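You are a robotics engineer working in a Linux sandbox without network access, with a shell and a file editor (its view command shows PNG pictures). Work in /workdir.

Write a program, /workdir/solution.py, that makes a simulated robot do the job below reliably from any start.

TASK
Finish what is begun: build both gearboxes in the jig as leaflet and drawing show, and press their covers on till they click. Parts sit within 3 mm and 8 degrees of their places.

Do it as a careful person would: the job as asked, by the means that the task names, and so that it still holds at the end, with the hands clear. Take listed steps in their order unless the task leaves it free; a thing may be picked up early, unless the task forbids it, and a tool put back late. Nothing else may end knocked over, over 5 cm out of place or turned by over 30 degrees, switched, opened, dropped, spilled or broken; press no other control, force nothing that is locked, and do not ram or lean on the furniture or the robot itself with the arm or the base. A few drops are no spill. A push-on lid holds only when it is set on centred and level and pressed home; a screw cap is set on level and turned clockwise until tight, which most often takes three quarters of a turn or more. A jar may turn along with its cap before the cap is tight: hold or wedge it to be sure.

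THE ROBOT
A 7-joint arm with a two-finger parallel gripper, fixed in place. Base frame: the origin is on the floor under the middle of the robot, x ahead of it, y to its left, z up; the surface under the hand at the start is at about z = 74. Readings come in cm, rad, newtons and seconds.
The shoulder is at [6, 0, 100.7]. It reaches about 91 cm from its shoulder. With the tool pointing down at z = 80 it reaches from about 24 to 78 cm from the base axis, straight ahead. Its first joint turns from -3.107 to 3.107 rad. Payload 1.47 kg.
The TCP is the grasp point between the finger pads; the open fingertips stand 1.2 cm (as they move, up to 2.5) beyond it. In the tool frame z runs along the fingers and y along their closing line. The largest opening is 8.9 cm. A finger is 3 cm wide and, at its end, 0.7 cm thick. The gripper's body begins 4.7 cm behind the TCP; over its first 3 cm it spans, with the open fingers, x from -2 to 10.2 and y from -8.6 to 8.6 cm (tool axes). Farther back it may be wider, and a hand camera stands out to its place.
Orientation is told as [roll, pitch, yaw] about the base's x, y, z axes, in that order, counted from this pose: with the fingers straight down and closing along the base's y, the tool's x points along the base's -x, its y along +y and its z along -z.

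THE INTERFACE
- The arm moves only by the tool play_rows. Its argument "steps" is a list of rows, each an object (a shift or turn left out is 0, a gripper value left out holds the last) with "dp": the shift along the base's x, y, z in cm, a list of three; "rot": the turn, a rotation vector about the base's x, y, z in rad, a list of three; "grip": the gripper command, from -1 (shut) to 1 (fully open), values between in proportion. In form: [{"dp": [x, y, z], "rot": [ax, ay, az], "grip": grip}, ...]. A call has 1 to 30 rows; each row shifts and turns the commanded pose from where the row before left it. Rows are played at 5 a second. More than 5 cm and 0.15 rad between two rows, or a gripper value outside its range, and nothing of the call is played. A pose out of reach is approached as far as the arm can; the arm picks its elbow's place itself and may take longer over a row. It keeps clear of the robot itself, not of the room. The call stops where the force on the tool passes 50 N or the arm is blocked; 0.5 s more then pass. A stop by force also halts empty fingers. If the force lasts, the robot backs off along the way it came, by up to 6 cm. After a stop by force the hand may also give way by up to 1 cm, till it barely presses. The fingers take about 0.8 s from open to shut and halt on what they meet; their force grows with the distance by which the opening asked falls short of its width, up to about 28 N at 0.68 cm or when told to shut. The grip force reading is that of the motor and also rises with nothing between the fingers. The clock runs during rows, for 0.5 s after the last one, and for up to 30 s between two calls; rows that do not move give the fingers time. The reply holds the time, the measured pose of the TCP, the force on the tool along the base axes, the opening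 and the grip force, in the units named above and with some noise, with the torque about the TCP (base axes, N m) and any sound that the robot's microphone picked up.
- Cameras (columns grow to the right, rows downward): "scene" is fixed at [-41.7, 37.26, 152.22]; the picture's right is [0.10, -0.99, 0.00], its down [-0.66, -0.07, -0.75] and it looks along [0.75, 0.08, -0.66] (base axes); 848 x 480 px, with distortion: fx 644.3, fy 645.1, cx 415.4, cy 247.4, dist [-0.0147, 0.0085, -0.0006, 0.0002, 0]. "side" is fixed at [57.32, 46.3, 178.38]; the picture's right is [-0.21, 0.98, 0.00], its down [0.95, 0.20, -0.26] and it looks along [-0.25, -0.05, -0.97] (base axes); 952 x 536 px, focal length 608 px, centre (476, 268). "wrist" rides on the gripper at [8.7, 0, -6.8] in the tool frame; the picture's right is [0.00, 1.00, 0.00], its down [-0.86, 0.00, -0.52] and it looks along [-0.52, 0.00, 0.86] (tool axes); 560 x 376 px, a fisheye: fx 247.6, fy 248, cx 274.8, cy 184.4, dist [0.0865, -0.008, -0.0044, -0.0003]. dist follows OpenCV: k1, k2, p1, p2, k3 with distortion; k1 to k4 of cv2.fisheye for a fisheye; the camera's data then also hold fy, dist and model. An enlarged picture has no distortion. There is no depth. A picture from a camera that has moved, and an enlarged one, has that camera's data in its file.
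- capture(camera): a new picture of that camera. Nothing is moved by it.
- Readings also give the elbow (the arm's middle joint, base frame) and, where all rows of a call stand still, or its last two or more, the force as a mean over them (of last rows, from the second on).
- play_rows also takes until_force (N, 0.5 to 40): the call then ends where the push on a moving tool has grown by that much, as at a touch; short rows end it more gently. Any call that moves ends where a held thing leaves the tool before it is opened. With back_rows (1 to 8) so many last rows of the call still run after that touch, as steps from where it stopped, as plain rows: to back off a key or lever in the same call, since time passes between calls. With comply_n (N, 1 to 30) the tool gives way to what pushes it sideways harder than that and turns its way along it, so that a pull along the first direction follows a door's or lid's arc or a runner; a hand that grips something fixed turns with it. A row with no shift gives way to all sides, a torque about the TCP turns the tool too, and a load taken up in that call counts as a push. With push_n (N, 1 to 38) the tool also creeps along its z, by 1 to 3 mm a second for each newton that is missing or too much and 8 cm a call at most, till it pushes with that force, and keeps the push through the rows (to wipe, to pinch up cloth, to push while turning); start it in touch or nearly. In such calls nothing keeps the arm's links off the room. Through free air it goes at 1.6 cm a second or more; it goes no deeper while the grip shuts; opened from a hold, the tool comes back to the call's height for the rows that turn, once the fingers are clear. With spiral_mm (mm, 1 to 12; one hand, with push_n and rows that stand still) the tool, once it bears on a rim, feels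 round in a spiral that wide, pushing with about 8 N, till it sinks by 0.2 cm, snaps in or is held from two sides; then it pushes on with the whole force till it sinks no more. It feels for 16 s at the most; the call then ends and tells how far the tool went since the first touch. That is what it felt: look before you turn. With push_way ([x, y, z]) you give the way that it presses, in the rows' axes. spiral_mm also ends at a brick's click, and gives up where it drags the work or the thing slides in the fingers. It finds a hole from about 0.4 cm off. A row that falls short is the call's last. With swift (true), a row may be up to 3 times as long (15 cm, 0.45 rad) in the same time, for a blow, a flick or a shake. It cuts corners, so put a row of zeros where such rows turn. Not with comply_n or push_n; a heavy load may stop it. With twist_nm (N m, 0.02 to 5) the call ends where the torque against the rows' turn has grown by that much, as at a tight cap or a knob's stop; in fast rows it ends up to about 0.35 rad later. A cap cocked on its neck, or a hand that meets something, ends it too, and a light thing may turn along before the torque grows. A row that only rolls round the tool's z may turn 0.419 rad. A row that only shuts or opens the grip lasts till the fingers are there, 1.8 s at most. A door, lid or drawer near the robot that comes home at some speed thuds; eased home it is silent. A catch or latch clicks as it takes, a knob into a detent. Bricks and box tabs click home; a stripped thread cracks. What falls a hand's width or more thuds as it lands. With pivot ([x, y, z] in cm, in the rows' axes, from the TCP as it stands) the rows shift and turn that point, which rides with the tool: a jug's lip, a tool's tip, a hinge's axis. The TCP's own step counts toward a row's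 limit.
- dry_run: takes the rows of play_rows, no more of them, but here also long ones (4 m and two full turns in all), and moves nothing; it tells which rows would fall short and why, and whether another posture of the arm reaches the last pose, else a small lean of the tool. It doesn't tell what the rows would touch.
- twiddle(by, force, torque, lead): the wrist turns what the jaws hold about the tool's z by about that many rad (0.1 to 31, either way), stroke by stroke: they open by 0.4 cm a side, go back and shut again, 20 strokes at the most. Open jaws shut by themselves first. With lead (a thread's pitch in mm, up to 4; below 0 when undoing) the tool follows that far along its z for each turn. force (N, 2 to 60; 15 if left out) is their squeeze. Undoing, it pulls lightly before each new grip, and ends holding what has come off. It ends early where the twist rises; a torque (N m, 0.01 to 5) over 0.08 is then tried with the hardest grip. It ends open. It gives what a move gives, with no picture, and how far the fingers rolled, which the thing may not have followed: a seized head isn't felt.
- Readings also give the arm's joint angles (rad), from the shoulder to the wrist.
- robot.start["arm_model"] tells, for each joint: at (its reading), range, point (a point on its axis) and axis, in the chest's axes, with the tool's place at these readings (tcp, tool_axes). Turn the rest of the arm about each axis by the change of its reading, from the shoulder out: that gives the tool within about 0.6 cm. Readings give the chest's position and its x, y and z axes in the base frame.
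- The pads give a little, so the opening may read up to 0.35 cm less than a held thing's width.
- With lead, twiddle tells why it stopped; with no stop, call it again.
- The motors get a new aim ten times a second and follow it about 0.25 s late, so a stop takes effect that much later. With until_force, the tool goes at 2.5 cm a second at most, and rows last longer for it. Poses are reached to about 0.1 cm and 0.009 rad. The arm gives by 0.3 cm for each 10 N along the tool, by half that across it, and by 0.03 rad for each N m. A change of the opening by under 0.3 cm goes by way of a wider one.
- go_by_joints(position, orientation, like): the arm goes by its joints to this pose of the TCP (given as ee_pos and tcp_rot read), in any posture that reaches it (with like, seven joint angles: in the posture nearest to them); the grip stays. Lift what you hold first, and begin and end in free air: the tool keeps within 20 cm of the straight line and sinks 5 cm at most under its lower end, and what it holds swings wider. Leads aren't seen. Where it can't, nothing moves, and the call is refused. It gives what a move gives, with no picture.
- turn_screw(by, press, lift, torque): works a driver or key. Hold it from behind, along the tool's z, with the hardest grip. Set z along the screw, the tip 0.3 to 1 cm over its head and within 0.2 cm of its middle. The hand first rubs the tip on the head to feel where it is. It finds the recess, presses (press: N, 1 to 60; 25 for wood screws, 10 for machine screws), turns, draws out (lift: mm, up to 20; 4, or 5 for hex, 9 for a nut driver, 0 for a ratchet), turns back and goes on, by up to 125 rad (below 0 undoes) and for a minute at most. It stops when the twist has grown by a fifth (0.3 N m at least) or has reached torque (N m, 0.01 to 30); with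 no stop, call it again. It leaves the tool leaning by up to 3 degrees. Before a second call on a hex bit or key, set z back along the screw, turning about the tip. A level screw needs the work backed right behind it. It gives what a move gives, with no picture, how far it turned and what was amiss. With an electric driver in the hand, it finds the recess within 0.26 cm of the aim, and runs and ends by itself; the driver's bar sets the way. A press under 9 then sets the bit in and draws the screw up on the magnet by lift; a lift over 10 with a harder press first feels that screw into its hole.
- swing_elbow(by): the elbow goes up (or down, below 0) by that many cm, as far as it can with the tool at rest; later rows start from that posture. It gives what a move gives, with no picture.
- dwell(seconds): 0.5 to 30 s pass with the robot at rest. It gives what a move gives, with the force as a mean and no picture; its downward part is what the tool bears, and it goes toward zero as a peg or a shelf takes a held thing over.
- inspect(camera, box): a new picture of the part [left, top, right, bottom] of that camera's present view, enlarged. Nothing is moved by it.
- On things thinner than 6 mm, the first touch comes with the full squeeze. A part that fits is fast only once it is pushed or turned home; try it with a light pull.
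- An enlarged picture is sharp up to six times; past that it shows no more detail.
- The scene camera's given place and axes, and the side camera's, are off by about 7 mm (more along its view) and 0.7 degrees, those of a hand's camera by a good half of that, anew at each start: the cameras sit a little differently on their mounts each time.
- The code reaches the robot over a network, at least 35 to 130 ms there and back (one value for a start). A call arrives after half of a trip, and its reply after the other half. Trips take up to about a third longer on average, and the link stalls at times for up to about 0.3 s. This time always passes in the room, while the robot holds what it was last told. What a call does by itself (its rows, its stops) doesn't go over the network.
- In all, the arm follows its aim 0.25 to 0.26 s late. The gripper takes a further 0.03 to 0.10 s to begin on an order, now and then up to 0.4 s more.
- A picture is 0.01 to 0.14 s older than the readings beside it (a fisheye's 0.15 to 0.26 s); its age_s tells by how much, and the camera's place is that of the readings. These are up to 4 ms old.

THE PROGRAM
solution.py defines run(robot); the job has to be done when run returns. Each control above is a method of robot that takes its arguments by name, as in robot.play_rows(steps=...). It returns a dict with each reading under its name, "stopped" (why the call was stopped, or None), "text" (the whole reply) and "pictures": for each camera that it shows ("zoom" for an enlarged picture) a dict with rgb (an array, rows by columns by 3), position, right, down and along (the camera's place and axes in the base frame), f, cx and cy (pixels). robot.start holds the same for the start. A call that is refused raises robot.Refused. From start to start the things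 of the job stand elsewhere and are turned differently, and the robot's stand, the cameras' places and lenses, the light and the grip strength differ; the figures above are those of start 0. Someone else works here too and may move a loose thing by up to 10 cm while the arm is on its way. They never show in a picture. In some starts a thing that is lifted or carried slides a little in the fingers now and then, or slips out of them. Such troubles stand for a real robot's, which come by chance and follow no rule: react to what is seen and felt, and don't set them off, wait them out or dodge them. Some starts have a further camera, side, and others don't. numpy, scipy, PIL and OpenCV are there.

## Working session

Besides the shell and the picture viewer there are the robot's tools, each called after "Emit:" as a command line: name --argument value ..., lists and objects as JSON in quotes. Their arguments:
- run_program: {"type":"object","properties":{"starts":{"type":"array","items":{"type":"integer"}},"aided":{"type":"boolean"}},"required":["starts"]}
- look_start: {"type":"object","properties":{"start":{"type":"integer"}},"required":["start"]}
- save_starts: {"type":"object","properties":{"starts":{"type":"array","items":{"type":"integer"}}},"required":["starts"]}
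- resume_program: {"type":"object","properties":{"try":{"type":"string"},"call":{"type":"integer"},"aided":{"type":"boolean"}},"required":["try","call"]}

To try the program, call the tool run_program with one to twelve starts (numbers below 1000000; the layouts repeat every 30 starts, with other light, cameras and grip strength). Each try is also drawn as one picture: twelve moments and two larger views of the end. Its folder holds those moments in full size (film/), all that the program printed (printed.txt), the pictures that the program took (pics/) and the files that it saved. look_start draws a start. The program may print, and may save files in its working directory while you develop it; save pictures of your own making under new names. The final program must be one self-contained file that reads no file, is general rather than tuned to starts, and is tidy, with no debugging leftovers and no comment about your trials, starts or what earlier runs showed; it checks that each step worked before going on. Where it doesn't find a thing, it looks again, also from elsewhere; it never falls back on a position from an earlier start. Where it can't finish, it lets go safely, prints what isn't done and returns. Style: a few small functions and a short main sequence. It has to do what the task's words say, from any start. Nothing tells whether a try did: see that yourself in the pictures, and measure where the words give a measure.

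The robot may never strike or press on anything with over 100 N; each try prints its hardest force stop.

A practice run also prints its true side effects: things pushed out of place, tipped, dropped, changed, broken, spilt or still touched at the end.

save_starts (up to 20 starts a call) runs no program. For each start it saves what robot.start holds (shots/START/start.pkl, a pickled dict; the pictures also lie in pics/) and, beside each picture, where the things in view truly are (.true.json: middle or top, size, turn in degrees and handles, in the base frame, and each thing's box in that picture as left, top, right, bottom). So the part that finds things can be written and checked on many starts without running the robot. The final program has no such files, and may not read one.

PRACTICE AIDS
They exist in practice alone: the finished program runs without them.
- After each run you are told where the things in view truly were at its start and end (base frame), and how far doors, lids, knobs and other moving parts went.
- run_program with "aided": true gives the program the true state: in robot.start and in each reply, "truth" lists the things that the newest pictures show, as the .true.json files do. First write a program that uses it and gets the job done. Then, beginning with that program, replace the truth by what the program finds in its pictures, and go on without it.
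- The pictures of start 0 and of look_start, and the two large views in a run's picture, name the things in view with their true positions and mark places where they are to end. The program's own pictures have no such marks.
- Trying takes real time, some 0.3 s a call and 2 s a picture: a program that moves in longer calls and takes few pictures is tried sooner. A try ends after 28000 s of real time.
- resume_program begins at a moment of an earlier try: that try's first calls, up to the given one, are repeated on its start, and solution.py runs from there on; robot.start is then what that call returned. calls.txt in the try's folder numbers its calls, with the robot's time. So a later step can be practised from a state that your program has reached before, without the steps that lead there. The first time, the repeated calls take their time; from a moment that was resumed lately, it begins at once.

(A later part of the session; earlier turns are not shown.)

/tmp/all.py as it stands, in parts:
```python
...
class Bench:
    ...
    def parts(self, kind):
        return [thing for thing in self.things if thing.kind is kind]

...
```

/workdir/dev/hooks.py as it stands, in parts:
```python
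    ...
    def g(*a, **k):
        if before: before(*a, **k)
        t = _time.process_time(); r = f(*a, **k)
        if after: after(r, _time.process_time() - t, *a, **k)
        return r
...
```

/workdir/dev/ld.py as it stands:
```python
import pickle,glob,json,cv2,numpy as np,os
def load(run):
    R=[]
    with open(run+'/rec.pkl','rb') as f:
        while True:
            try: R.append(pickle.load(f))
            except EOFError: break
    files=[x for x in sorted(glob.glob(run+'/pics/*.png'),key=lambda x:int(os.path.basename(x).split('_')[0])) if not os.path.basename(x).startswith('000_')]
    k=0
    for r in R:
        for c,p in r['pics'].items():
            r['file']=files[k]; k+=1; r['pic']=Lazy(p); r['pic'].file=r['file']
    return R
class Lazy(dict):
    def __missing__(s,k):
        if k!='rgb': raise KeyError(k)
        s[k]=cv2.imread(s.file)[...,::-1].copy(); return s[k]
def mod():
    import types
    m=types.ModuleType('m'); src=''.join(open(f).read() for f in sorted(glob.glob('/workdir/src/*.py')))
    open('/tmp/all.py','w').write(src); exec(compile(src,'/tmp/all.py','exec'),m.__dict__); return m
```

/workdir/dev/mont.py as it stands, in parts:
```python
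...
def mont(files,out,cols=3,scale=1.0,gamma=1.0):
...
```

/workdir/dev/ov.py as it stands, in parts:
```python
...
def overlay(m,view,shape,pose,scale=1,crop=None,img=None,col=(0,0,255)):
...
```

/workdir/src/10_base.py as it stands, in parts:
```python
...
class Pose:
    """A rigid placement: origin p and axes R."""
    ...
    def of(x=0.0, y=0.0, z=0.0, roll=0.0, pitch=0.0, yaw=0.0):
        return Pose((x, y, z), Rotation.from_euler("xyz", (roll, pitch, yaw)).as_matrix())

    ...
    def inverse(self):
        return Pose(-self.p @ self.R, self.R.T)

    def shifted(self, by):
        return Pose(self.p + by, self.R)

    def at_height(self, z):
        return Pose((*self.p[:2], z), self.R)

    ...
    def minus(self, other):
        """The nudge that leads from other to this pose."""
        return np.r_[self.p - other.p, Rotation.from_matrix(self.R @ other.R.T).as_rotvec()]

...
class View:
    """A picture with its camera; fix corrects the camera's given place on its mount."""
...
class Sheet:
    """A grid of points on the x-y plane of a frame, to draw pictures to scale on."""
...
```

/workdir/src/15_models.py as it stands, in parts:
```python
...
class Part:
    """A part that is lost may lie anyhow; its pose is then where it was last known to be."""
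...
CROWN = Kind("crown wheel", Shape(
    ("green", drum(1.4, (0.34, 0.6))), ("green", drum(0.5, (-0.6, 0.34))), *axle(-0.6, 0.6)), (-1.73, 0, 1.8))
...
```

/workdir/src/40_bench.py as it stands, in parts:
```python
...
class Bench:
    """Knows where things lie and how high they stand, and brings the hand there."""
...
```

```bash
cd /workdir && head -70 runs/015_start2/log.txt | cut -c1-220
```

```text
[30 44s] sweep [-9 12 33 54] -7
[55 80s]   housing [-0.01  2.32  0.  ] y-0 0.0 err [-0.09  0.05]
[64 90s]   housing [-0.04 -2.08  0.  ] y-0 0.0 err [-0.12  0.04]
[64 90s] parts 34s cove [ 15.8 -12.9] | cove [26.6 -9.1] | rack [-7.1 -9.1] | rack [-0.  8.] | moto [-11.   -4.1] | moto [ -8.9 -16.9] | stop [-23.5   1.2] | stop [-23.5   6.2] | crow [-27.9   6.1] | step LOST | cam  [-1
[64 90s] install motor 0
[73 129s]   measure motor [-10.96  -4.05   0.84] y4 tilt 7 like 0.73 1s err [-0.07 -0.02  0.04] dy -1 t0
[73 129s] STAGE motor w 3.16 pick [-10.96  -4.09   0.1 ] y-85 [0. 0.] release [-13.48  -7.66   0.15] y-85 [0. 0.] tilt 0
[101 172s]   measure motor [-13.58  -7.67   0.87] y5 tilt 1 like 0.68 1s err [-0.15  0.03  0.07] dy 1 t0
[130 212s]   measure motor [-3.76  2.31  1.82] y-0 tilt 4 like 0.63 1s err [ 0.06 -0.02 -0.08] dy 1 t0
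[130 212s]   housing [-0.02  2.33  0.  ] y0 0.1 err [-0.09  0.06]
[130 212s]   seated motor [ 0.11 -0.01 -0.03] [ 0. -4. -0.]
[130 212s] install motor 1
[139 224s]   measure motor [ -9.17 -15.93 -25.25] y-142 tilt 80 like 0.66 6s err [ -6.35  -6.4  -26.05] dy 198 t0
[139 224s] NO MOVE motor
[139 224s] SWEEP [14.] -19
[143 236s]   EXAMINE lost motor [-3.04 -9.65  1.  ] y17
[152 248s]   measure motor [-2.92 -9.53  0.8 ] y18 tilt 47 like 0.74 6s err [-0.1   0.01  0.  ] dy -2 t0
[152 248s] STAGE motor w 2.33 pick [-3.25 -9.34  1.29] y-71 [  4. -15.] release [ -0.84 -10.75   1.37] y-71 [ 0. 30.] tilt 2
[168 284s]    # stopped in row 9: the force on the tool changed by as much as was asked; the commanded pose now lies on the row's line, as far along as the tool got  [] [32.6, 27.62, 77.68] 2.55
[173 293s]   unwind [1.094, -0.028, -0.302, 2.278, -0.014, 0.888, -1.548]
[182 305s]   measure motor [ -0.69 -10.67   1.1 ] y25 tilt 51 like 0.81 6s err [-0.14  0.    0.1 ] dy 5 t57
[182 305s] STAGE motor w 3.16 pick [-1.   -9.99  1.44] y-66 [ 8. 45.] release [-0.99 -9.97  0.46] y-66 [ 0. -5.] tilt 1
[207 349s]   measure motor [ -0.66 -10.6    0.88] y25 tilt 4 like 0.76 1s err [-0.18 -0.    0.08] dy 1 t0
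[234 388s]   measure motor [-3.91 -2.21  1.98] y0 tilt 4 like 0.64 1s err [-0.1  -0.02  0.08] dy -0 t0
[234 388s]   housing [-0.08 -2.11  0.  ] y0 0.1 err [-0.16  0.01]
[234 388s]   seated motor [ 0.02 -0.1   0.13] [-0. -4. -0.]
[234 388s] install crown wheel 0
[243 400s]   measure crown wheel [-27.96   6.16   1.63] y-0 tilt 0 like 0.65 1s err [-0.1   0.01  0.03] dy -0 t90
[273 440s]   measure crown wheel [-1.56  2.44  2.04] y6 tilt 7 like 0.75 1s err [-0.08  0.03  0.04] dy 2 t97
[273 440s]   housing [-0.04  2.38  0.  ] y0 0.4 err [-0.11 -0.03]
[273 440s]   NOT SEATED crown wheel [0.21 0.07 0.24] [-7. -0.  6.]
[273 440s] STAGE crown wheel w 0.26 pick [-1.12  3.01  2.38] y6 [-7.  0.] release [-18.67   1.64   2.05] y-0 [0. 0.] tilt 0
[284 460s]    # stopped in row 6: the force on the tool changed by as much as was asked; the commanded pose now lies on the row's line, as far along as the tool got  [] [29.38, 49.99, 79.45] 0.25
[296 473s]   measure crown wheel NONE 4s
[296 473s] SWEEP [4.] -2
[300 481s]   EXAMINE lost crown wheel [-19.97  -4.26   1.  ] y41
[309 493s]   measure crown wheel [-19.95  -4.24   0.95] y39 tilt 49 like 0.73 5s err [-0.08 -0.    0.05] dy 105 t140
[309 493s] STAGE crown wheel w 1.40 pick [-19.37  -4.95   0.84] y-51 [  0. -30.] release [-19.17   0.61   1.1 ] y-90 [ 0. 15.] tilt 4
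[320 517s]   SETTLE failed [-0.1  -0.06 -0.06 -0.    0.    0.  ]
[325 528s]    # stopped in row 7: the force on the tool changed by as much as was asked; the commanded pose now lies on the row's line, as far along as the tool got  [] [27.75, 49.24, 78.18] 1.35
[330 538s]   unwind [1.183, 0.108, 0.016, 2.112, -0.002, 0.925, -1.148]
[339 550s]   measure crown wheel [-20.11   0.46   1.1 ] y46 tilt 18 like 0.68 6s err [-0.03 -0.03  0.  ] dy -13 t68
[339 550s] NO MOVE crown wheel
[348 567s]   measure crown wheel [-20.11   0.47   1.15] y45 tilt 18 like 0.69 6s err [-0.03 -0.02  0.05] dy -13 t68
[348 567s] NO MOVE crown wheel
[357 583s]   measure crown wheel [-20.1    0.47   1.12] y45 tilt 18 like 0.69 7s err [-0.02 -0.02  0.02] dy -13 t68
[357 583s] NO MOVE crown wheel
[366 600s]   measure crown wheel [-20.12   0.47   1.14] y45 tilt 19 like 0.67 6s err [-0.04 -0.03  0.04] dy -13 t68
[366 600s] NO MOVE crown wheel
[375 616s]   measure crown wheel [-20.11   0.47   1.13] y46 tilt 19 like 0.69 6s err [-0.04 -0.02  0.03] dy -12 t68
[375 616s] NO MOVE crown wheel
[384 632s]   measure crown wheel [-20.11   0.48   1.17] y45 tilt 19 like 0.68 7s err [-0.03 -0.02  0.07] dy -13 t68
[384 632s] NO MOVE crown wheel
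[393 650s]   measure crown wheel [-20.12   0.46   1.09] y45 tilt 19 like 0.70 7s err [-0.04 -0.03 -0.01] dy -13 t68
[393 650s] NO MOVE crown wheel
[394 660s] end 160
```

```bash
cd /workdir && cat > dev/st.py <<'E'
import sys; sys.path.insert(0,'/workdir/dev')
from ld import *; from mont import mont; from ov import *
np.set_printoptions(precision=2,suppress=True,linewidth=200)
def states(run):
    S=[]
    with open(run+'/states.pkl','rb') as f:
        while True:
            try: S.append(pickle.load(f))
            except EOFError: return S
def bench(m,run,s):
    P=lambda a:m.Pose(*a); K={k.name:k for k in m.LEAFLET_ORDER}
    b=m.Bench.__new__(m.Bench); b.tray=P(s['tray']); b.jig=P(s['jig']); b.housings=[P(h) for h in s['housings']]
    b.plan=m.Sheet(b.tray@m.Pose.of(20,-2),(130,60),.1); b.forks=[b.tray@f for f in m.FORKS]; b.table_colour=s['colour']
    b.parts=[m.Part(K[n],P(p),l) for n,p,l in s['parts']]; g=np.load(run+'/ground.npz'); b.ground=g['ground']; b.on_table=g['on_table']; b.fix=P(s['fix']); return b
def views(m,R,s,k=3):
    P=[r for r in R if 'file' in r and r['n']>s['n']][:k]; return [m.View(r['pic'],m.Pose(*s['fix'])) for r in P],(P[-1]['reply'].get('truth') if P else None)
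NAME={'motor':'can motor','rack':'slide rack','cover':'housing cover'}
def near(T,name,p):
    c=[t for t in T if t['name']==NAME.get(name,name)]; return min(c,key=lambda t:np.linalg.norm(np.array(t['centre'])-p)) if c else None
E
cat > /tmp/a.py <<'E'
import sys; sys.path.insert(0,'dev')
from st import *
m=mod(); run='runs/015_start2'; R=load(run); S=states(run)
s=[s for s in S if s['kind']=='carry' and s['n']==243][0]; b=bench(m,run,s)
print('part',b.jig.inverse()(b.parts[s['part']].pose.p),'seat',b.jig.inverse()(b.housings[0](m.CROWN.seat)))
for r in R:
    if 243<r['n']<266 and r['name']=='play_rows':
        p=m.Pose.of(*r['pose'][0],*r['pose'][1]); q=b.jig.inverse()@p; print(r['n'],len(r['args']['steps']),q.p,np.degrees(q.minus(m.Pose())[3:]),r['pose'][2],r['reply']['ft_force'],r['reply']['stopped'])
ims=[]
for n in (64,139+4,243+21):
    s=[s for s in S if s['kind']=='examine' and s['n']>=n][0]; V,T=views(m,R,s); b=bench(m,run,s); k=b.parts[s['part']].kind; t=near(T,k.name,s['guess'][0])
    pose=m.Pose.of(*t['centre'],yaw=np.radians(t['yaw'])).shifted(-.08*b.jig.R[:,0])
    if k is m.MOTOR: pose=pose.at_height(74.75)
    else: pose=b.housings[0]@m.Pose(k.seat)
    ims+=[overlay(m,v,k.shape,pose,1.5 if k is m.MOTOR else 2.5,450) for v in V]
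mont(ims,'v/a.jpg',3,1,.7)
E
python3 /tmp/a.py
```

```text
part [-27.95   6.16   1.6 ] seat [-1.75  2.33  1.8 ]
244 5 [-28.07   6.2    6.6 ] [ 0.11 -0.17  0.22] 3.16 [-0.5, -0.7, -0.6] None
245 2 [-28.09   6.16   5.85] [ 0.   -0.17  0.22] 3.16 [-0.3, -0.5, 0.2] None
246 7 [-28.08   6.31   3.51] [ 0.   -0.17  0.22] 3.16 [-0.1, 0.2, 0.2] None
247 3 [-27.94   6.17   3.55] [ 0.   -0.17  0.73] 3.16 [-0.4, 0.2, -0.2] None
248 5 [-27.94   6.17   3.56] [ 0.   -0.17  0.73] 2.19 [0.6, 0.3, 0.9] None
249 4 [-27.88   5.9    4.72] [ 0.   -0.17  0.73] 2.19 [0.0, 0.0, -0.3] None
250 9 [-1.55  2.29  6.86] [-0.23 -0.11  0.16] 2.19 [-0.2, -0.2, -0.1] None
251 2 [-1.67  2.32  5.95] [-0.17 -0.11  0.22] 2.19 [-0.4, 0.4, -0.4] None
252 4 [-1.67  2.25  4.65] [-0.17 -0.11  0.22] 2.19 [-0.8, 0.0, 0.1] None
253 3 [-1.78  2.37  4.6 ] [-0.17 -0.11  0.22] 2.19 [-0.9, -0.6, -0.5] None
254 3 [-1.72  2.27  4.58] [0.23 0.29 0.22] 2.19 [0.2, 0.1, -0.9] None
255 3 [-1.71  2.28  4.6 ] [ 0.    0.11 -0.07] 2.19 [-0.4, 1.1, -0.4] None
256 3 [-1.8   2.32  4.54] [ 0.    0.11 -0.18] 2.19 [-0.3, -0.4, 0.2] None
257 3 [-1.81  2.2   4.63] [ 0.    0.11 -0.07] 2.19 [-0.5, 1.4, -0.3] None
258 3 [-1.79  2.33  4.56] [ 0.    0.11 -0.07] 2.19 [0.1, 0.5, -0.3] None
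259 3 [-1.74  2.4   4.52] [ 0.    0.11 -0.07] 2.19 [0.4, 0.2, 2.0] None
260 3 [-1.73  2.39  4.53] [ 0.    0.11 -0.07] 2.19 [-0.2, -0.4, 0.6] None
261 3 [-1.73  2.39  4.53] [ 0.    0.11 -0.07] 2.82 [1.2, 0.5, -0.1] None
262 3 [-1.73  2.39  4.53] [ 0.    0.11 -0.07] 1.99 [-0.1, -0.1, 1.1] None
263 3 [-1.73  2.39  4.52] [ 0.    0.11 -0.07] 2.81 [0.1, 0.0, 0.2] None
264 4 [-1.74  2.19  5.93] [ 0.52 -0.17 -0.18] 2.81 [0.8, 0.4, -0.4] None
265 5 [6.01 2.38 8.23] [ 0.11 -0.11 -0.18] 2.81 [-0.2, 0.9, 0.3] None
```

View /workdir/v/a.jpg

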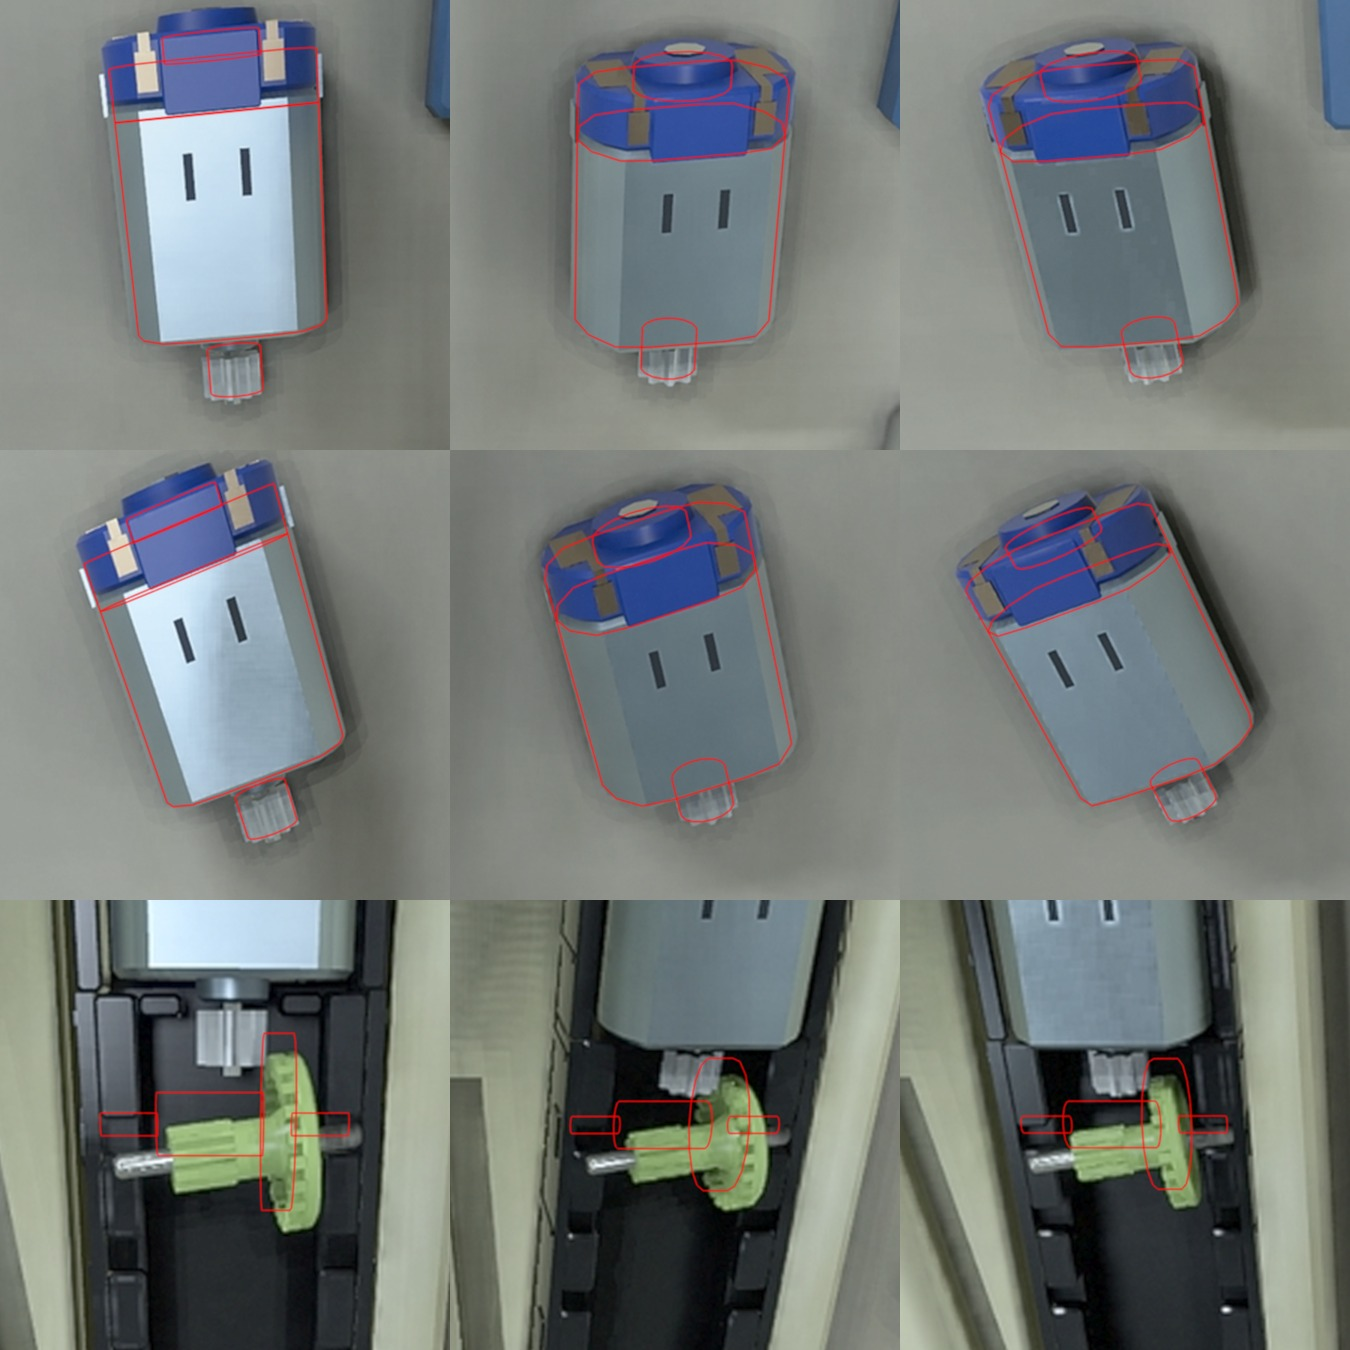

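```bash
cd /workdir && cat > /tmp/a.py <<'E'
import sys; sys.path.insert(0,'dev')
from st import *
m=mod(); run='runs/015_start2'; R=load(run); S=states(run); b=bench(m,run,S[-1])
aim=None
for r in R:
    if r['name']=='play_rows':
        p=m.Pose.of(*r['pose'][0],*r['pose'][1])
        if r['n'] in(74,183,244): aim=np.zeros(3); p0=None
        if aim is None: continue
        aim=aim+sum(np.array(s['dp']) for s in r['args']['steps'])
        if p0 is None: p0=p.p-aim
        if r['n']<92 or 183<=r['n']<198 or 208<=r['n']<226 or 244<=r['n']<265: print(r['n'],len(r['args']['steps']),'aim',b.jig.inverse()(aim+p0),'err',(p.p-aim-p0)@b.jig.R,np.array(r['reply']['joint angles']))
print([r for r in R if r['n']==257][0]['reply']['text'])
E
python3 /tmp/a.py
```

```text
74 18 aim [-11.05  -3.98   7.42] err [0. 0. 0.] [ 1.2   0.26 -0.18  2.21  0.08  0.68  0.1 ]
75 2 aim [-11.05  -3.98   4.82] err [ 0.06  0.06 -0.19] [ 1.19  0.32 -0.17  2.22  0.1   0.61  0.08]
76 7 aim [-11.05  -3.98   2.62] err [-0.03 -0.06 -0.08] [ 1.18  0.37 -0.15  2.23  0.11  0.56  0.08]
77 3 aim [-10.95  -4.02   2.63] err [-0.06 -0.05 -0.08] [ 1.19  0.37 -0.16  2.22  0.1   0.56  0.08]
78 3 aim [-10.93  -4.03   2.63] err [-0.03  0.01 -0.01] [ 1.18  0.37 -0.16  2.22  0.1   0.57  0.08]
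79 3 aim [-10.93  -4.05   2.6 ] err [-0.11 -0.05 -0.1 ] [ 1.19  0.37 -0.16  2.22  0.1   0.56  0.08]
80 3 aim [-10.91  -4.05   2.61] err [-0.01 -0.04 -0.15] [ 1.18  0.36 -0.15  2.23  0.11  0.55  0.07]
81 3 aim [-10.92  -4.05   2.63] err [-0.07  0.02 -0.06] [ 1.18  0.36 -0.15  2.23  0.11  0.55  0.08]
82 3 aim [-10.91  -4.06   2.63] err [-0.07  0.04 -0.15] [ 1.18  0.37 -0.15  2.23  0.11  0.55  0.08]
83 3 aim [-10.91  -4.07   2.64] err [-0.01  0.02 -0.11] [ 1.18  0.36 -0.15  2.23  0.11  0.55  0.08]
84 3 aim [-10.91  -4.07   2.64] err [-0.01  0.04 -0.09] [ 1.22  0.37 -0.19  2.23  0.13  0.56  0.06]
85 5 aim [-10.91  -4.07   2.64] err [-0.01  0.04 -0.09] [ 1.22  0.37 -0.19  2.22  0.13  0.57  0.07]
86 4 aim [-10.78  -4.17   3.85] err [-0.03  0.07 -0.06] [ 1.23  0.34 -0.21  2.23  0.1   0.59  0.09]
87 4 aim [-13.43  -7.65   7.44] err [-0.07 -0.04  0.07] [ 1.29  0.17 -0.19  2.32  0.04  0.65  0.2 ]
88 2 aim [-13.43  -7.65   3.89] err [-0.05  0.03  0.02] [ 1.27  0.26 -0.17  2.33  0.08  0.55  0.18]
89 9 aim [-13.43  -7.65   2.69] err [-0.05 -0.06 -0.1 ] [ 1.26  0.29 -0.16  2.34  0.09  0.51  0.17]
90 3 aim [-13.43  -7.65   2.69] err [-0.05 -0.06 -0.1 ] [ 1.26  0.29 -0.16  2.34  0.09  0.51  0.17]
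91 3 aim [-13.43  -7.65   2.69] err [-0.05 -0.06 -0.1 ] [ 1.26  0.29 -0.16  2.34  0.09  0.51  0.17]
183 10 aim [  0.14 -13.29   7.21] err [0. 0. 0.] [ 2.34 -0.89 -1.67  3.04  0.49 -0.82 -1.41]
184 2 aim [  0.14 -13.29   4.57] err [0.02 0.16 0.22] [ 2.44 -0.98 -1.85  3.01  0.38 -0.91 -1.44]
185 7 aim [ -0.29 -11.79   3.03] err [-0.09  0.01  0.08] [ 2.56 -1.05 -1.95  2.94  0.35 -0.96 -1.45]
186 3 aim [ -0.41 -11.69   3.07] err [-0.1   0.02  0.01] [ 2.56 -1.05 -1.95  2.94  0.35 -0.97 -1.44]
187 3 aim [ -0.41 -11.69   3.1 ] err [-0.1   0.08 -0.  ] [ 2.57 -1.05 -1.95  2.93  0.35 -0.97 -1.44]
188 3 aim [ -0.41 -11.71   3.12] err [-0.17  0.03 -0.06] [ 2.57 -1.06 -1.95  2.94  0.35 -0.98 -1.45]
189 3 aim [ -0.4  -11.7    3.14] err [ 0.02  0.07 -0.01] [ 2.56 -1.05 -1.94  2.94  0.35 -0.96 -1.45]
190 3 aim [ -0.43 -11.71   3.15] err [-0.12  0.06  0.  ] [ 2.56 -1.05 -1.94  2.94  0.35 -0.97 -1.45]
191 5 aim [ -0.43 -11.71   3.15] err [-0.12  0.03  0.03] [ 2.56 -1.05 -1.94  2.94  0.35 -0.97 -1.45]
192 4 aim [ -0.44 -11.76   4.38] err [-0.01  0.05  0.04] [ 2.53 -1.   -1.89  2.96  0.39 -0.95 -1.43]
193 10 aim [-0.98 -9.83  7.33] err [-0.13  0.07  0.01] [ 1.33  0.11 -0.5   2.4   0.04  0.72 -0.41]
194 2 aim [-0.98 -9.83  4.08] err [-0.04  0.06 -0.01] [ 1.31  0.2  -0.47  2.42  0.11  0.62 -0.46]
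195 9 aim [-0.98 -9.83  2.88] err [0.03 0.18 0.09] [ 1.29  0.24 -0.45  2.41  0.13  0.6  -0.48]
196 3 aim [-0.98 -9.83  2.88] err [0.03 0.18 0.09] [ 1.29  0.24 -0.45  2.41  0.13  0.59 -0.48]
197 3 aim [-0.98 -9.83  2.88] err [0.03 0.18 0.09] [ 1.29  0.24 -0.45  2.41  0.13  0.59 -0.48]
208 19 aim [ -0.81 -10.81   6.49] err [-0.04  0.    0.13] [ 1.27  0.05 -0.46  2.52  0.03  0.58 -2.01]
209 2 aim [ -0.81 -10.81   5.19] err [-0.07  0.07  0.03] [ 1.27  0.1  -0.44  2.52  0.07  0.53 -2.04]
210 7 aim [ -0.81 -10.81   2.99] err [-0.09  0.05  0.06] [ 1.36  0.17 -0.52  2.52  0.18  0.47 -2.12]
211 3 aim [ -0.81 -10.81   2.94] err [-0.11 -0.01  0.12] [ 1.36  0.17 -0.52  2.53  0.18  0.47 -2.11]
212 3 aim [ -0.8  -10.78   2.92] err [-0.04  0.03  0.08] [ 1.35  0.18 -0.52  2.52  0.18  0.47 -2.11]
213 3 aim [ -0.82 -10.79   2.92] err [0.02 0.02 0.08] [ 1.35  0.18 -0.51  2.52  0.18  0.47 -2.11]
214 3 aim [ -0.84 -10.79   2.92] err [0.04 0.12 0.09] [ 1.34  0.18 -0.51  2.52  0.2   0.48 -2.13]
215 3 aim [ -0.86 -10.81   2.91] err [-0.06  0.1   0.1 ] [ 1.34  0.18 -0.5   2.52  0.19  0.48 -2.13]
216 3 aim [ -0.86 -10.81   2.91] err [-0.04  0.03  0.11] [ 1.34  0.17 -0.51  2.52  0.18  0.47 -2.12]
217 5 aim [ -0.86 -10.81   2.91] err [-0.04  0.03  0.11] [ 1.34  0.17 -0.51  2.52  0.18  0.47 -2.12]
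218 4 aim [ -0.92 -10.88   4.06] err [-0.13  0.06  0.05] [ 1.35  0.14 -0.52  2.52  0.13  0.5  -2.07]
219 11 aim [-4.15 -2.13  6.41] err [-0.16 -0.02  0.06] [ 1.4   0.34 -0.52  2.18  0.27  0.69 -1.67]
220 2 aim [-4.15 -2.13  5.69] err [-0.11 -0.01  0.04] [ 1.38  0.35 -0.51  2.18  0.28  0.67 -1.68]
221 4 aim [-4.15 -2.13  4.49] err [-0.07  0.04  0.04] [ 1.37  0.38 -0.5   2.18  0.3   0.64 -1.7 ]
222 3 aim [-4.13 -2.12  4.53] err [-0.09  0.02  0.02] [ 1.37  0.38 -0.49  2.18  0.3   0.64 -1.7 ]
223 3 aim [-4.13 -2.12  4.53] err [-0.09  0.02  0.01] [ 1.37  0.38 -0.5   2.18  0.29  0.65 -1.69]
224 3 aim [-4.13 -2.12  4.53] err [-0.09  0.02  0.01] [ 1.37  0.38 -0.5   2.18  0.29  0.65 -1.69]
225 4 aim [-4.18 -2.16  6.02] err [-0.1   0.08  0.04] [ 1.39  0.34 -0.51  2.18  0.25  0.68 -1.66]
244 5 aim [-28.07   6.2    6.6 ] err [0. 0. 0.] [ 1.54  0.76 -0.39  1.47  0.32  0.97 -1.29]
245 2 aim [-28.07   6.2    5.84] err [-0.01 -0.04  0.01] [ 1.54  0.78 -0.39  1.48  0.33  0.96 -1.29]
246 7 aim [-28.07   6.2    3.64] err [-0.01  0.11 -0.13] [ 1.53  0.81 -0.37  1.48  0.33  0.92 -1.3 ]
247 3 aim [-27.96   6.08   3.67] err [ 0.03  0.09 -0.12] [ 1.53  0.81 -0.37  1.49  0.33  0.91 -1.31]
248 5 aim [-27.96   6.08   3.67] err [ 0.03  0.09 -0.11] [ 1.53  0.81 -0.37  1.49  0.33  0.91 -1.31]
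249 4 aim [-27.9    5.9    4.89] err [ 0.02  0.   -0.17] [ 1.53  0.78 -0.37  1.5   0.32  0.93 -1.3 ]
250 9 aim [-1.77  2.25  6.63] err [0.22 0.05 0.23] [ 1.31  0.46 -0.52  2.    0.32  0.77 -1.76]
251 2 aim [-1.77  2.25  5.9 ] err [0.09 0.07 0.05] [ 1.3   0.47 -0.51  2.    0.33  0.75 -1.76]
252 4 aim [-1.77  2.25  4.7 ] err [ 0.09  0.   -0.05] [ 1.28  0.5  -0.49  2.    0.34  0.72 -1.77]
253 3 aim [-1.83  2.31  4.64] err [ 0.05  0.06 -0.04] [ 1.28  0.5  -0.48  2.    0.34  0.72 -1.77]
254 3 aim [-1.82  2.29  4.62] err [ 0.09 -0.02 -0.04] [ 1.28  0.49 -0.48  2.01  0.35  0.71 -1.78]
255 3 aim [-1.82  2.31  4.62] err [ 0.12 -0.02 -0.02] [ 1.28  0.5  -0.48  2.01  0.34  0.72 -1.77]
256 3 aim [-1.83  2.32  4.61] err [ 0.03  0.   -0.07] [ 1.28  0.5  -0.48  2.    0.34  0.72 -1.77]
257 3 aim [-1.83  2.32  4.62] err [ 0.02 -0.12  0.01] [ 1.28  0.49 -0.48  2.01  0.34  0.72 -1.76]
258 3 aim [-1.82  2.34  4.61] err [ 0.02 -0.01 -0.05] [ 1.27  0.5  -0.47  2.    0.34  0.72 -1.76]
259 3 aim [-1.81  2.34  4.61] err [ 0.07  0.06 -0.09] [ 1.27  0.5  -0.47  2.    0.34  0.72 -1.76]
260 3 aim [-1.81  2.33  4.62] err [ 0.08  0.06 -0.09] [ 1.27  0.5  -0.47  2.    0.34  0.72 -1.76]
261 3 aim [-1.81  2.33  4.62] err [ 0.08  0.06 -0.09] [ 1.27  0.5  -0.47  2.    0.34  0.72 -1.76]
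262 3 aim [-1.81  2.33  4.62] err [ 0.08  0.06 -0.09] [ 1.27  0.5  -0.47  2.    0.34  0.72 -1.76]
263 3 aim [-1.81  2.33  4.62] err [ 0.08  0.06 -0.1 ] [ 1.27  0.5  -0.47  2.    0.34  0.72 -1.76]
264 4 aim [-1.79  2.23  6.06] err [ 0.05 -0.04 -0.13] [ 1.28  0.46 -0.48  2.02  0.31  0.73 -1.74]
time: 421.1
ee_pos: [41.62, 38.48, 78.63]
tcp_rot: [0.0, 0.002, -0.787]
ft_force: [-0.5, 1.4, -0.3]
moment: [-0.01, -0.01, -0.03]
grip_width: 2.19
grip_force: 11.8
joint angles: [1.278, 0.492, -0.478, 2.011, 0.34, 0.716, -1.765]
elbow: [13.28, 16.29, 124.09]
joints allow a turn about the tool's z of: [5.236, -2.094]
chest position: [0.0, -0.02, 100.71]
chest axes: [[1.0, 0.0, 0.0], [0.0, 1.0, 0.0], [0.0, 0.0, 1.0]]
```

```bash
cd /workdir && wc -l src/*.py dev/*.py && cat src/10_base.py
```

```text
  274 src/10_base.py
  114 src/15_models.py
   83 src/20_calibrate.py
  117 src/30_fit.py
  231 src/40_bench.py
  104 src/50_plan.py
  109 src/60_job.py
   78 dev/aided1.py
   15 dev/exp_cal.py
   39 dev/exp_drop.py
   48 dev/geo.py
   72 dev/hooks.py
   11 dev/lay.py
   21 dev/ld.py
   30 dev/lib0.py
   33 dev/lib1.py
   12 dev/mont.py
   14 dev/ov.py
   20 dev/rec.py
   19 dev/st.py
   19 dev/t_cal.py
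   20 dev/t_cal2.py
   30 dev/t_col.py
   20 dev/t_col2.py
   22 dev/t_fit1.py
   26 dev/t_over.py
 1581 total
"""Builds both slide gearboxes in the jig, in the leaflet's order, and presses their covers on.

Lengths are in cm, angles in rad. A fixture's frame has x along the gearbox (from the motor to the
rack), y away from the robot and z up. The hand's frame is the base frame while the tool points
down unturned: the camera is on its -x side and the fingers close along its y.
"""
import contextlib
import itertools
from dataclasses import dataclass

import cv2
import numpy as np
from scipy import ndimage
from scipy.optimize import least_squares, minimize
from scipy.spatial import ConvexHull
from scipy.spatial.transform import Rotation

UP = np.array([0.0, 0.0, 1.0])
SHOULDER = np.array([6.0, 0.0, 100.7])
TABLE_Z = 74.0
FULL_OPENING = 8.9

CRUISE_Z = 80.5
ATTEMPTS = 10


class Trouble(Exception):
    """A step can't be finished."""


# ---------------------------------------------------------------- poses and pictures

class Pose:
    """A rigid placement: origin p and axes R."""

    def __init__(self, p=(0, 0, 0), R=np.eye(3)):
        self.p, self.R = np.array(p, float), R

    @staticmethod
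    def of(x=0.0, y=0.0, z=0.0, roll=0.0, pitch=0.0, yaw=0.0):
        return Pose((x, y, z), Rotation.from_euler("xyz", (roll, pitch, yaw)).as_matrix())

    def __call__(self, points):
        return np.asarray(points, float) @ self.R.T + self.p

    def __matmul__(self, other):
        return Pose(self(other.p), self.R @ other.R)

    def inverse(self):
        return Pose(-self.p @ self.R, self.R.T)

    def shifted(self, by):
        return Pose(self.p + by, self.R)

    def at_height(self, z):
        return Pose((*self.p[:2], z), self.R)

    def nudged(self, by):
        """Shifted by by[:3] and turned about its origin by by[3:], both in base axes."""
        return Pose(self.p + by[:3], Rotation.from_rotvec(by[3:]).as_matrix() @ self.R)

    def minus(self, other):
        """The nudge that leads from other to this pose."""
        return np.r_[self.p - other.p, Rotation.from_matrix(self.R @ other.R.T).as_rotvec()]

    def backed(self, by):
        """Shifted along its own z."""
        return self.shifted(by * self.R[:, 2])

    @property
    def yaw(self):
        return np.arctan2(self.R[1, 0] - self.R[0, 1], self.R[0, 0] + self.R[1, 1])


class View:
    """A picture with its camera; fix corrects the camera's given place on its mount."""

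    def __init__(self, picture, fix=Pose()):
        self.picture, self.rgb = picture, picture["rgb"]
        axes = np.array([picture[k] for k in ("right", "down", "along")]).T
        self.camera = Pose(picture["position"], Rotation.from_matrix(axes).as_matrix()) @ fix
        self.focal = np.array([picture["f"], picture.get("fy", picture["f"])])
        self.centre = np.array([picture["cx"], picture["cy"]])

    def project(self, points):
        q = (points - self.camera.p) @ self.camera.R
        if self.picture.get("model") != "fisheye":
            return self.centre + self.focal * q[..., :2] / np.maximum(q[..., 2:], 1e-3)
        radius = np.hypot(q[..., :1], q[..., 1:2]) + 1e-9
        angle = np.arctan2(radius, q[..., 2:])
        angle = angle * np.polyval([*self.picture["dist"][::-1], 1], np.minimum(angle, 1.4) ** 2)
        return self.centre + self.focal * q[..., :2] * angle / radius

    def sample(self, points, image=None):
        """The picture's values at a grid of points; zero outside the picture."""
        image = self.rgb.astype(np.float32) if image is None else image
        return cv2.remap(image, self.project(points).astype(np.float32), None, cv2.INTER_LINEAR)


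class Sheet:
    """A grid of points on the x-y plane of a frame, to draw pictures to scale on."""

    def __init__(self, frame, size, step):
        self.frame, self.step = frame, step
        x, y = (np.arange(-round(s / 2 / step), round(s / 2 / step) + 1) * step for s in size)
        self.corner = np.array([x[0], y[0]])
        self.points = frame(np.dstack([*np.meshgrid(x, y), np.zeros((len(y), len(x)))]))

    def pose(self, cell, turn=0.0):
        return self.frame @ Pose.of(*(self.corner + np.array(cell) * self.step), yaw=turn)

    def cells(self, points):
        return ((points - self.frame.p) @ self.frame.R[:, :2] - self.corner) / self.step

    def read(self, values, points):
        """Of the values that the cells hold, those under the points."""
        cells = np.clip(self.cells(points).round().astype(int), 0, np.subtract(values.shape[::-1], 1))
        return values[cells[..., 1], cells[..., 0]]


def blueness(rgb):
    return np.log((rgb[..., 2] + 4) / (rgb[..., 0] + 4))


def outlines(mask):
    return cv2.findContours(mask.astype(np.uint8), cv2.RETR_EXTERNAL, cv2.CHAIN_APPROX_NONE)[0]


def long_box(outline):
    """Middle, length, width and direction of the smallest rectangle round an outline."""
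    middle, (length, width), turn = cv2.minAreaRect(outline)
    if length < width:
        length, width, turn = width, length, turn + 90
    return middle, length, width, np.radians(turn)


# ---------------------------------------------------------------- the hand

def tip_depth(opening):
    """How far the fingertips stand below the TCP at this opening."""
    return 5.5 * np.sqrt(1 - (opening / 11 - 0.148) ** 2) - 3.0


def wrapped(angle):
    return (angle + np.pi) % (2 * np.pi) - np.pi


def bearing(pose):
    return np.arctan2(pose.p[1], pose.p[0] - SHOULDER[0])


def wrist_yaw(pose):
    """The pose's yaw, counted within the one full turn that the last joint has there."""
    return bearing(pose) - (bearing(pose) - pose.yaw) % (2 * np.pi)


def in_reach(pose):
    """Whether the arm is long enough for the pose, and the last joint is well off its ends."""
    wrist = pose.backed(24.7).p - SHOULDER
    return (np.linalg.norm(wrist) < 71 and np.hypot(*wrist[:2]) > 22
            and abs(bearing(pose) - wrist_yaw(pose) - np.pi) < 2.6)


def leaning(point, angle):
    """A frame at the point whose z leans toward the robot, so that a hand in it reaches farther."""
    way = np.cross(point - SHOULDER, UP)
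    return Pose(point).nudged(np.r_[0, 0, 0, angle * way / np.linalg.norm(way)])


class Hand:
    """Moves the hand and takes its pictures."""

    def __init__(self, robot):
        self.robot, self.reading = robot, robot.start
        self.sag, self.opening, self.sounds = np.zeros(6), FULL_OPENING, []
        self.lens, self.fix = robot.start["pictures"]["wrist"], Pose()
        self.mount = self.pose.inverse() @ View(self.lens).camera
        self.take_stock()

    @property
    def pose(self):
        return Pose.of(*self.reading["ee_pos"], *self.reading["tcp_rot"])

    @property
    def width(self):
        return self.reading["grip_width"]

    def take_stock(self):
        """Takes the present pose as the one that the next row starts from."""
        joints, self.aim = self.reading["joint angles"], self.pose
        rough = bearing(self.aim) - np.pi - joints[6]
        self.yaw = rough + wrapped(self.aim.yaw - rough)

    def row(self, nudge=np.zeros(6)):
        grip = float(np.clip(2 * self.opening / FULL_OPENING - 1, -1, 1))
        return {"dp": nudge[:3].tolist(), "rot": nudge[3:].tolist(), "grip": grip}

    def play(self, rows, **options):
        """Plays rows; tells whether all of them ran."""
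        for first in range(0, len(rows), 30):
            self.reading = self.robot.play_rows(steps=rows[first:first + 30], **options)
            self.sounds += [line for line in self.reading["text"].splitlines() if line.startswith("heard")]
            if self.reading["stopped"] or "out of reach" in self.reading["text"]:
                self.take_stock()
                return False
        return True

    def rows_to(self, goal, step):
        """Rows along the straight line to goal, turning the way that the last joint allows."""
        goal = goal.nudged(-self.sag)
        start, first_yaw, last_yaw = self.aim, self.yaw, wrist_yaw(goal)
        leans = [Rotation.from_matrix(p.R @ Pose.of(yaw=-p.yaw).R).as_rotvec() for p in (start, goal)]
        turn = abs(last_yaw - first_yaw) + np.linalg.norm(leans[1] - leans[0])
        count = int(max(np.linalg.norm(goal.p - start.p) / step, turn / 0.14) - 1e-3) + 1
        rows = []
        for t in np.arange(1, count + 1) / count:
            self.yaw = first_yaw + t * (last_yaw - first_yaw)
            upright = Pose.of(*(start.p + t * (goal.p - start.p)), yaw=self.yaw)
            pose = upright.nudged(np.r_[0, 0, 0, leans[0] + t * (leans[1] - leans[0])])
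            rows.append(self.row(pose.minus(self.aim)))
            self.aim = pose
        return rows

    def go(self, *poses, step=4.5, **options):
        """Goes through the poses with a short rest at each; tells whether nothing stopped it."""
        rows = []
        for pose in poses:
            rows += self.rows_to(pose, step) + [self.row()]
        return self.play(rows, **options)

    def settle(self, goal, tolerance=(0.04, 0.03, 0.04)):
        """Comes down on goal again and again, till it is met within the tolerance (hand axes)."""
        for count in range(1, 9):
            miss = self.pose.minus(goal)
            if (np.abs(miss[:3] @ goal.R) < tolerance).all() and np.abs(miss[3:]).max() < 0.01:
                return True
            self.sag += (self.pose.minus(self.aim) - self.sag) / (count + 0.2)
            if not self.play(self.rows_to(goal.backed(0.4), 1) + self.rows_to(goal, 1) + [self.row()]):
                return False
        return np.abs(self.pose.minus(goal)[:3]).max() < 0.1

    def feel_to(self, goal, force, step=0.4):
        """Goes slowly to goal, stopping at a touch; tells whether it got there."""
        return self.go(goal, step=step, until_force=force) or np.linalg.norm(self.pose.p - goal.p) < 0.12

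    def open_to(self, opening, rows=3):
        self.opening = opening
        self.play([self.row()] * rows)

    def unwind(self):
        """Brings the elbow back over the line from shoulder to hand."""
        pose = self.aim
        joints = [bearing(pose), 0, 0, 2, 0, 1, bearing(pose) - wrist_yaw(pose) - np.pi]
        with contextlib.suppress(self.robot.Refused):
            self.reading = self.robot.go_by_joints(
                position=pose.p.tolist(), orientation=Rotation.from_matrix(pose.R).as_euler("xyz").tolist(), like=joints)
        self.take_stock()

    def look(self):
        self.reading = self.robot.dwell(seconds=1)
        return View(self.robot.capture(camera="wrist")["pictures"]["wrist"], self.fix)

    def zoom(self, points, rest=True):
        """An enlarged picture of the part of the hand camera's view that holds these points."""
        if rest:
            self.reading = self.robot.dwell(seconds=1)
        lens = View(self.lens)
        lens.camera = self.pose @ self.mount @ self.fix
        pixels = np.clip(lens.project(points), 0, lens.rgb.shape[1::-1])
        low, high = pixels.min(0), pixels.max(0)
        half = max(45, (high - low).max() / 2 + 4)
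        box = np.r_[(low + high) / 2 - half, (low + high) / 2 + half]
        box = np.clip(box, 0, lens.rgb.shape[1::-1] * 2).astype(int).tolist()
        return View(self.robot.inspect(camera="wrist", box=box)["pictures"]["zoom"], self.fix)
```

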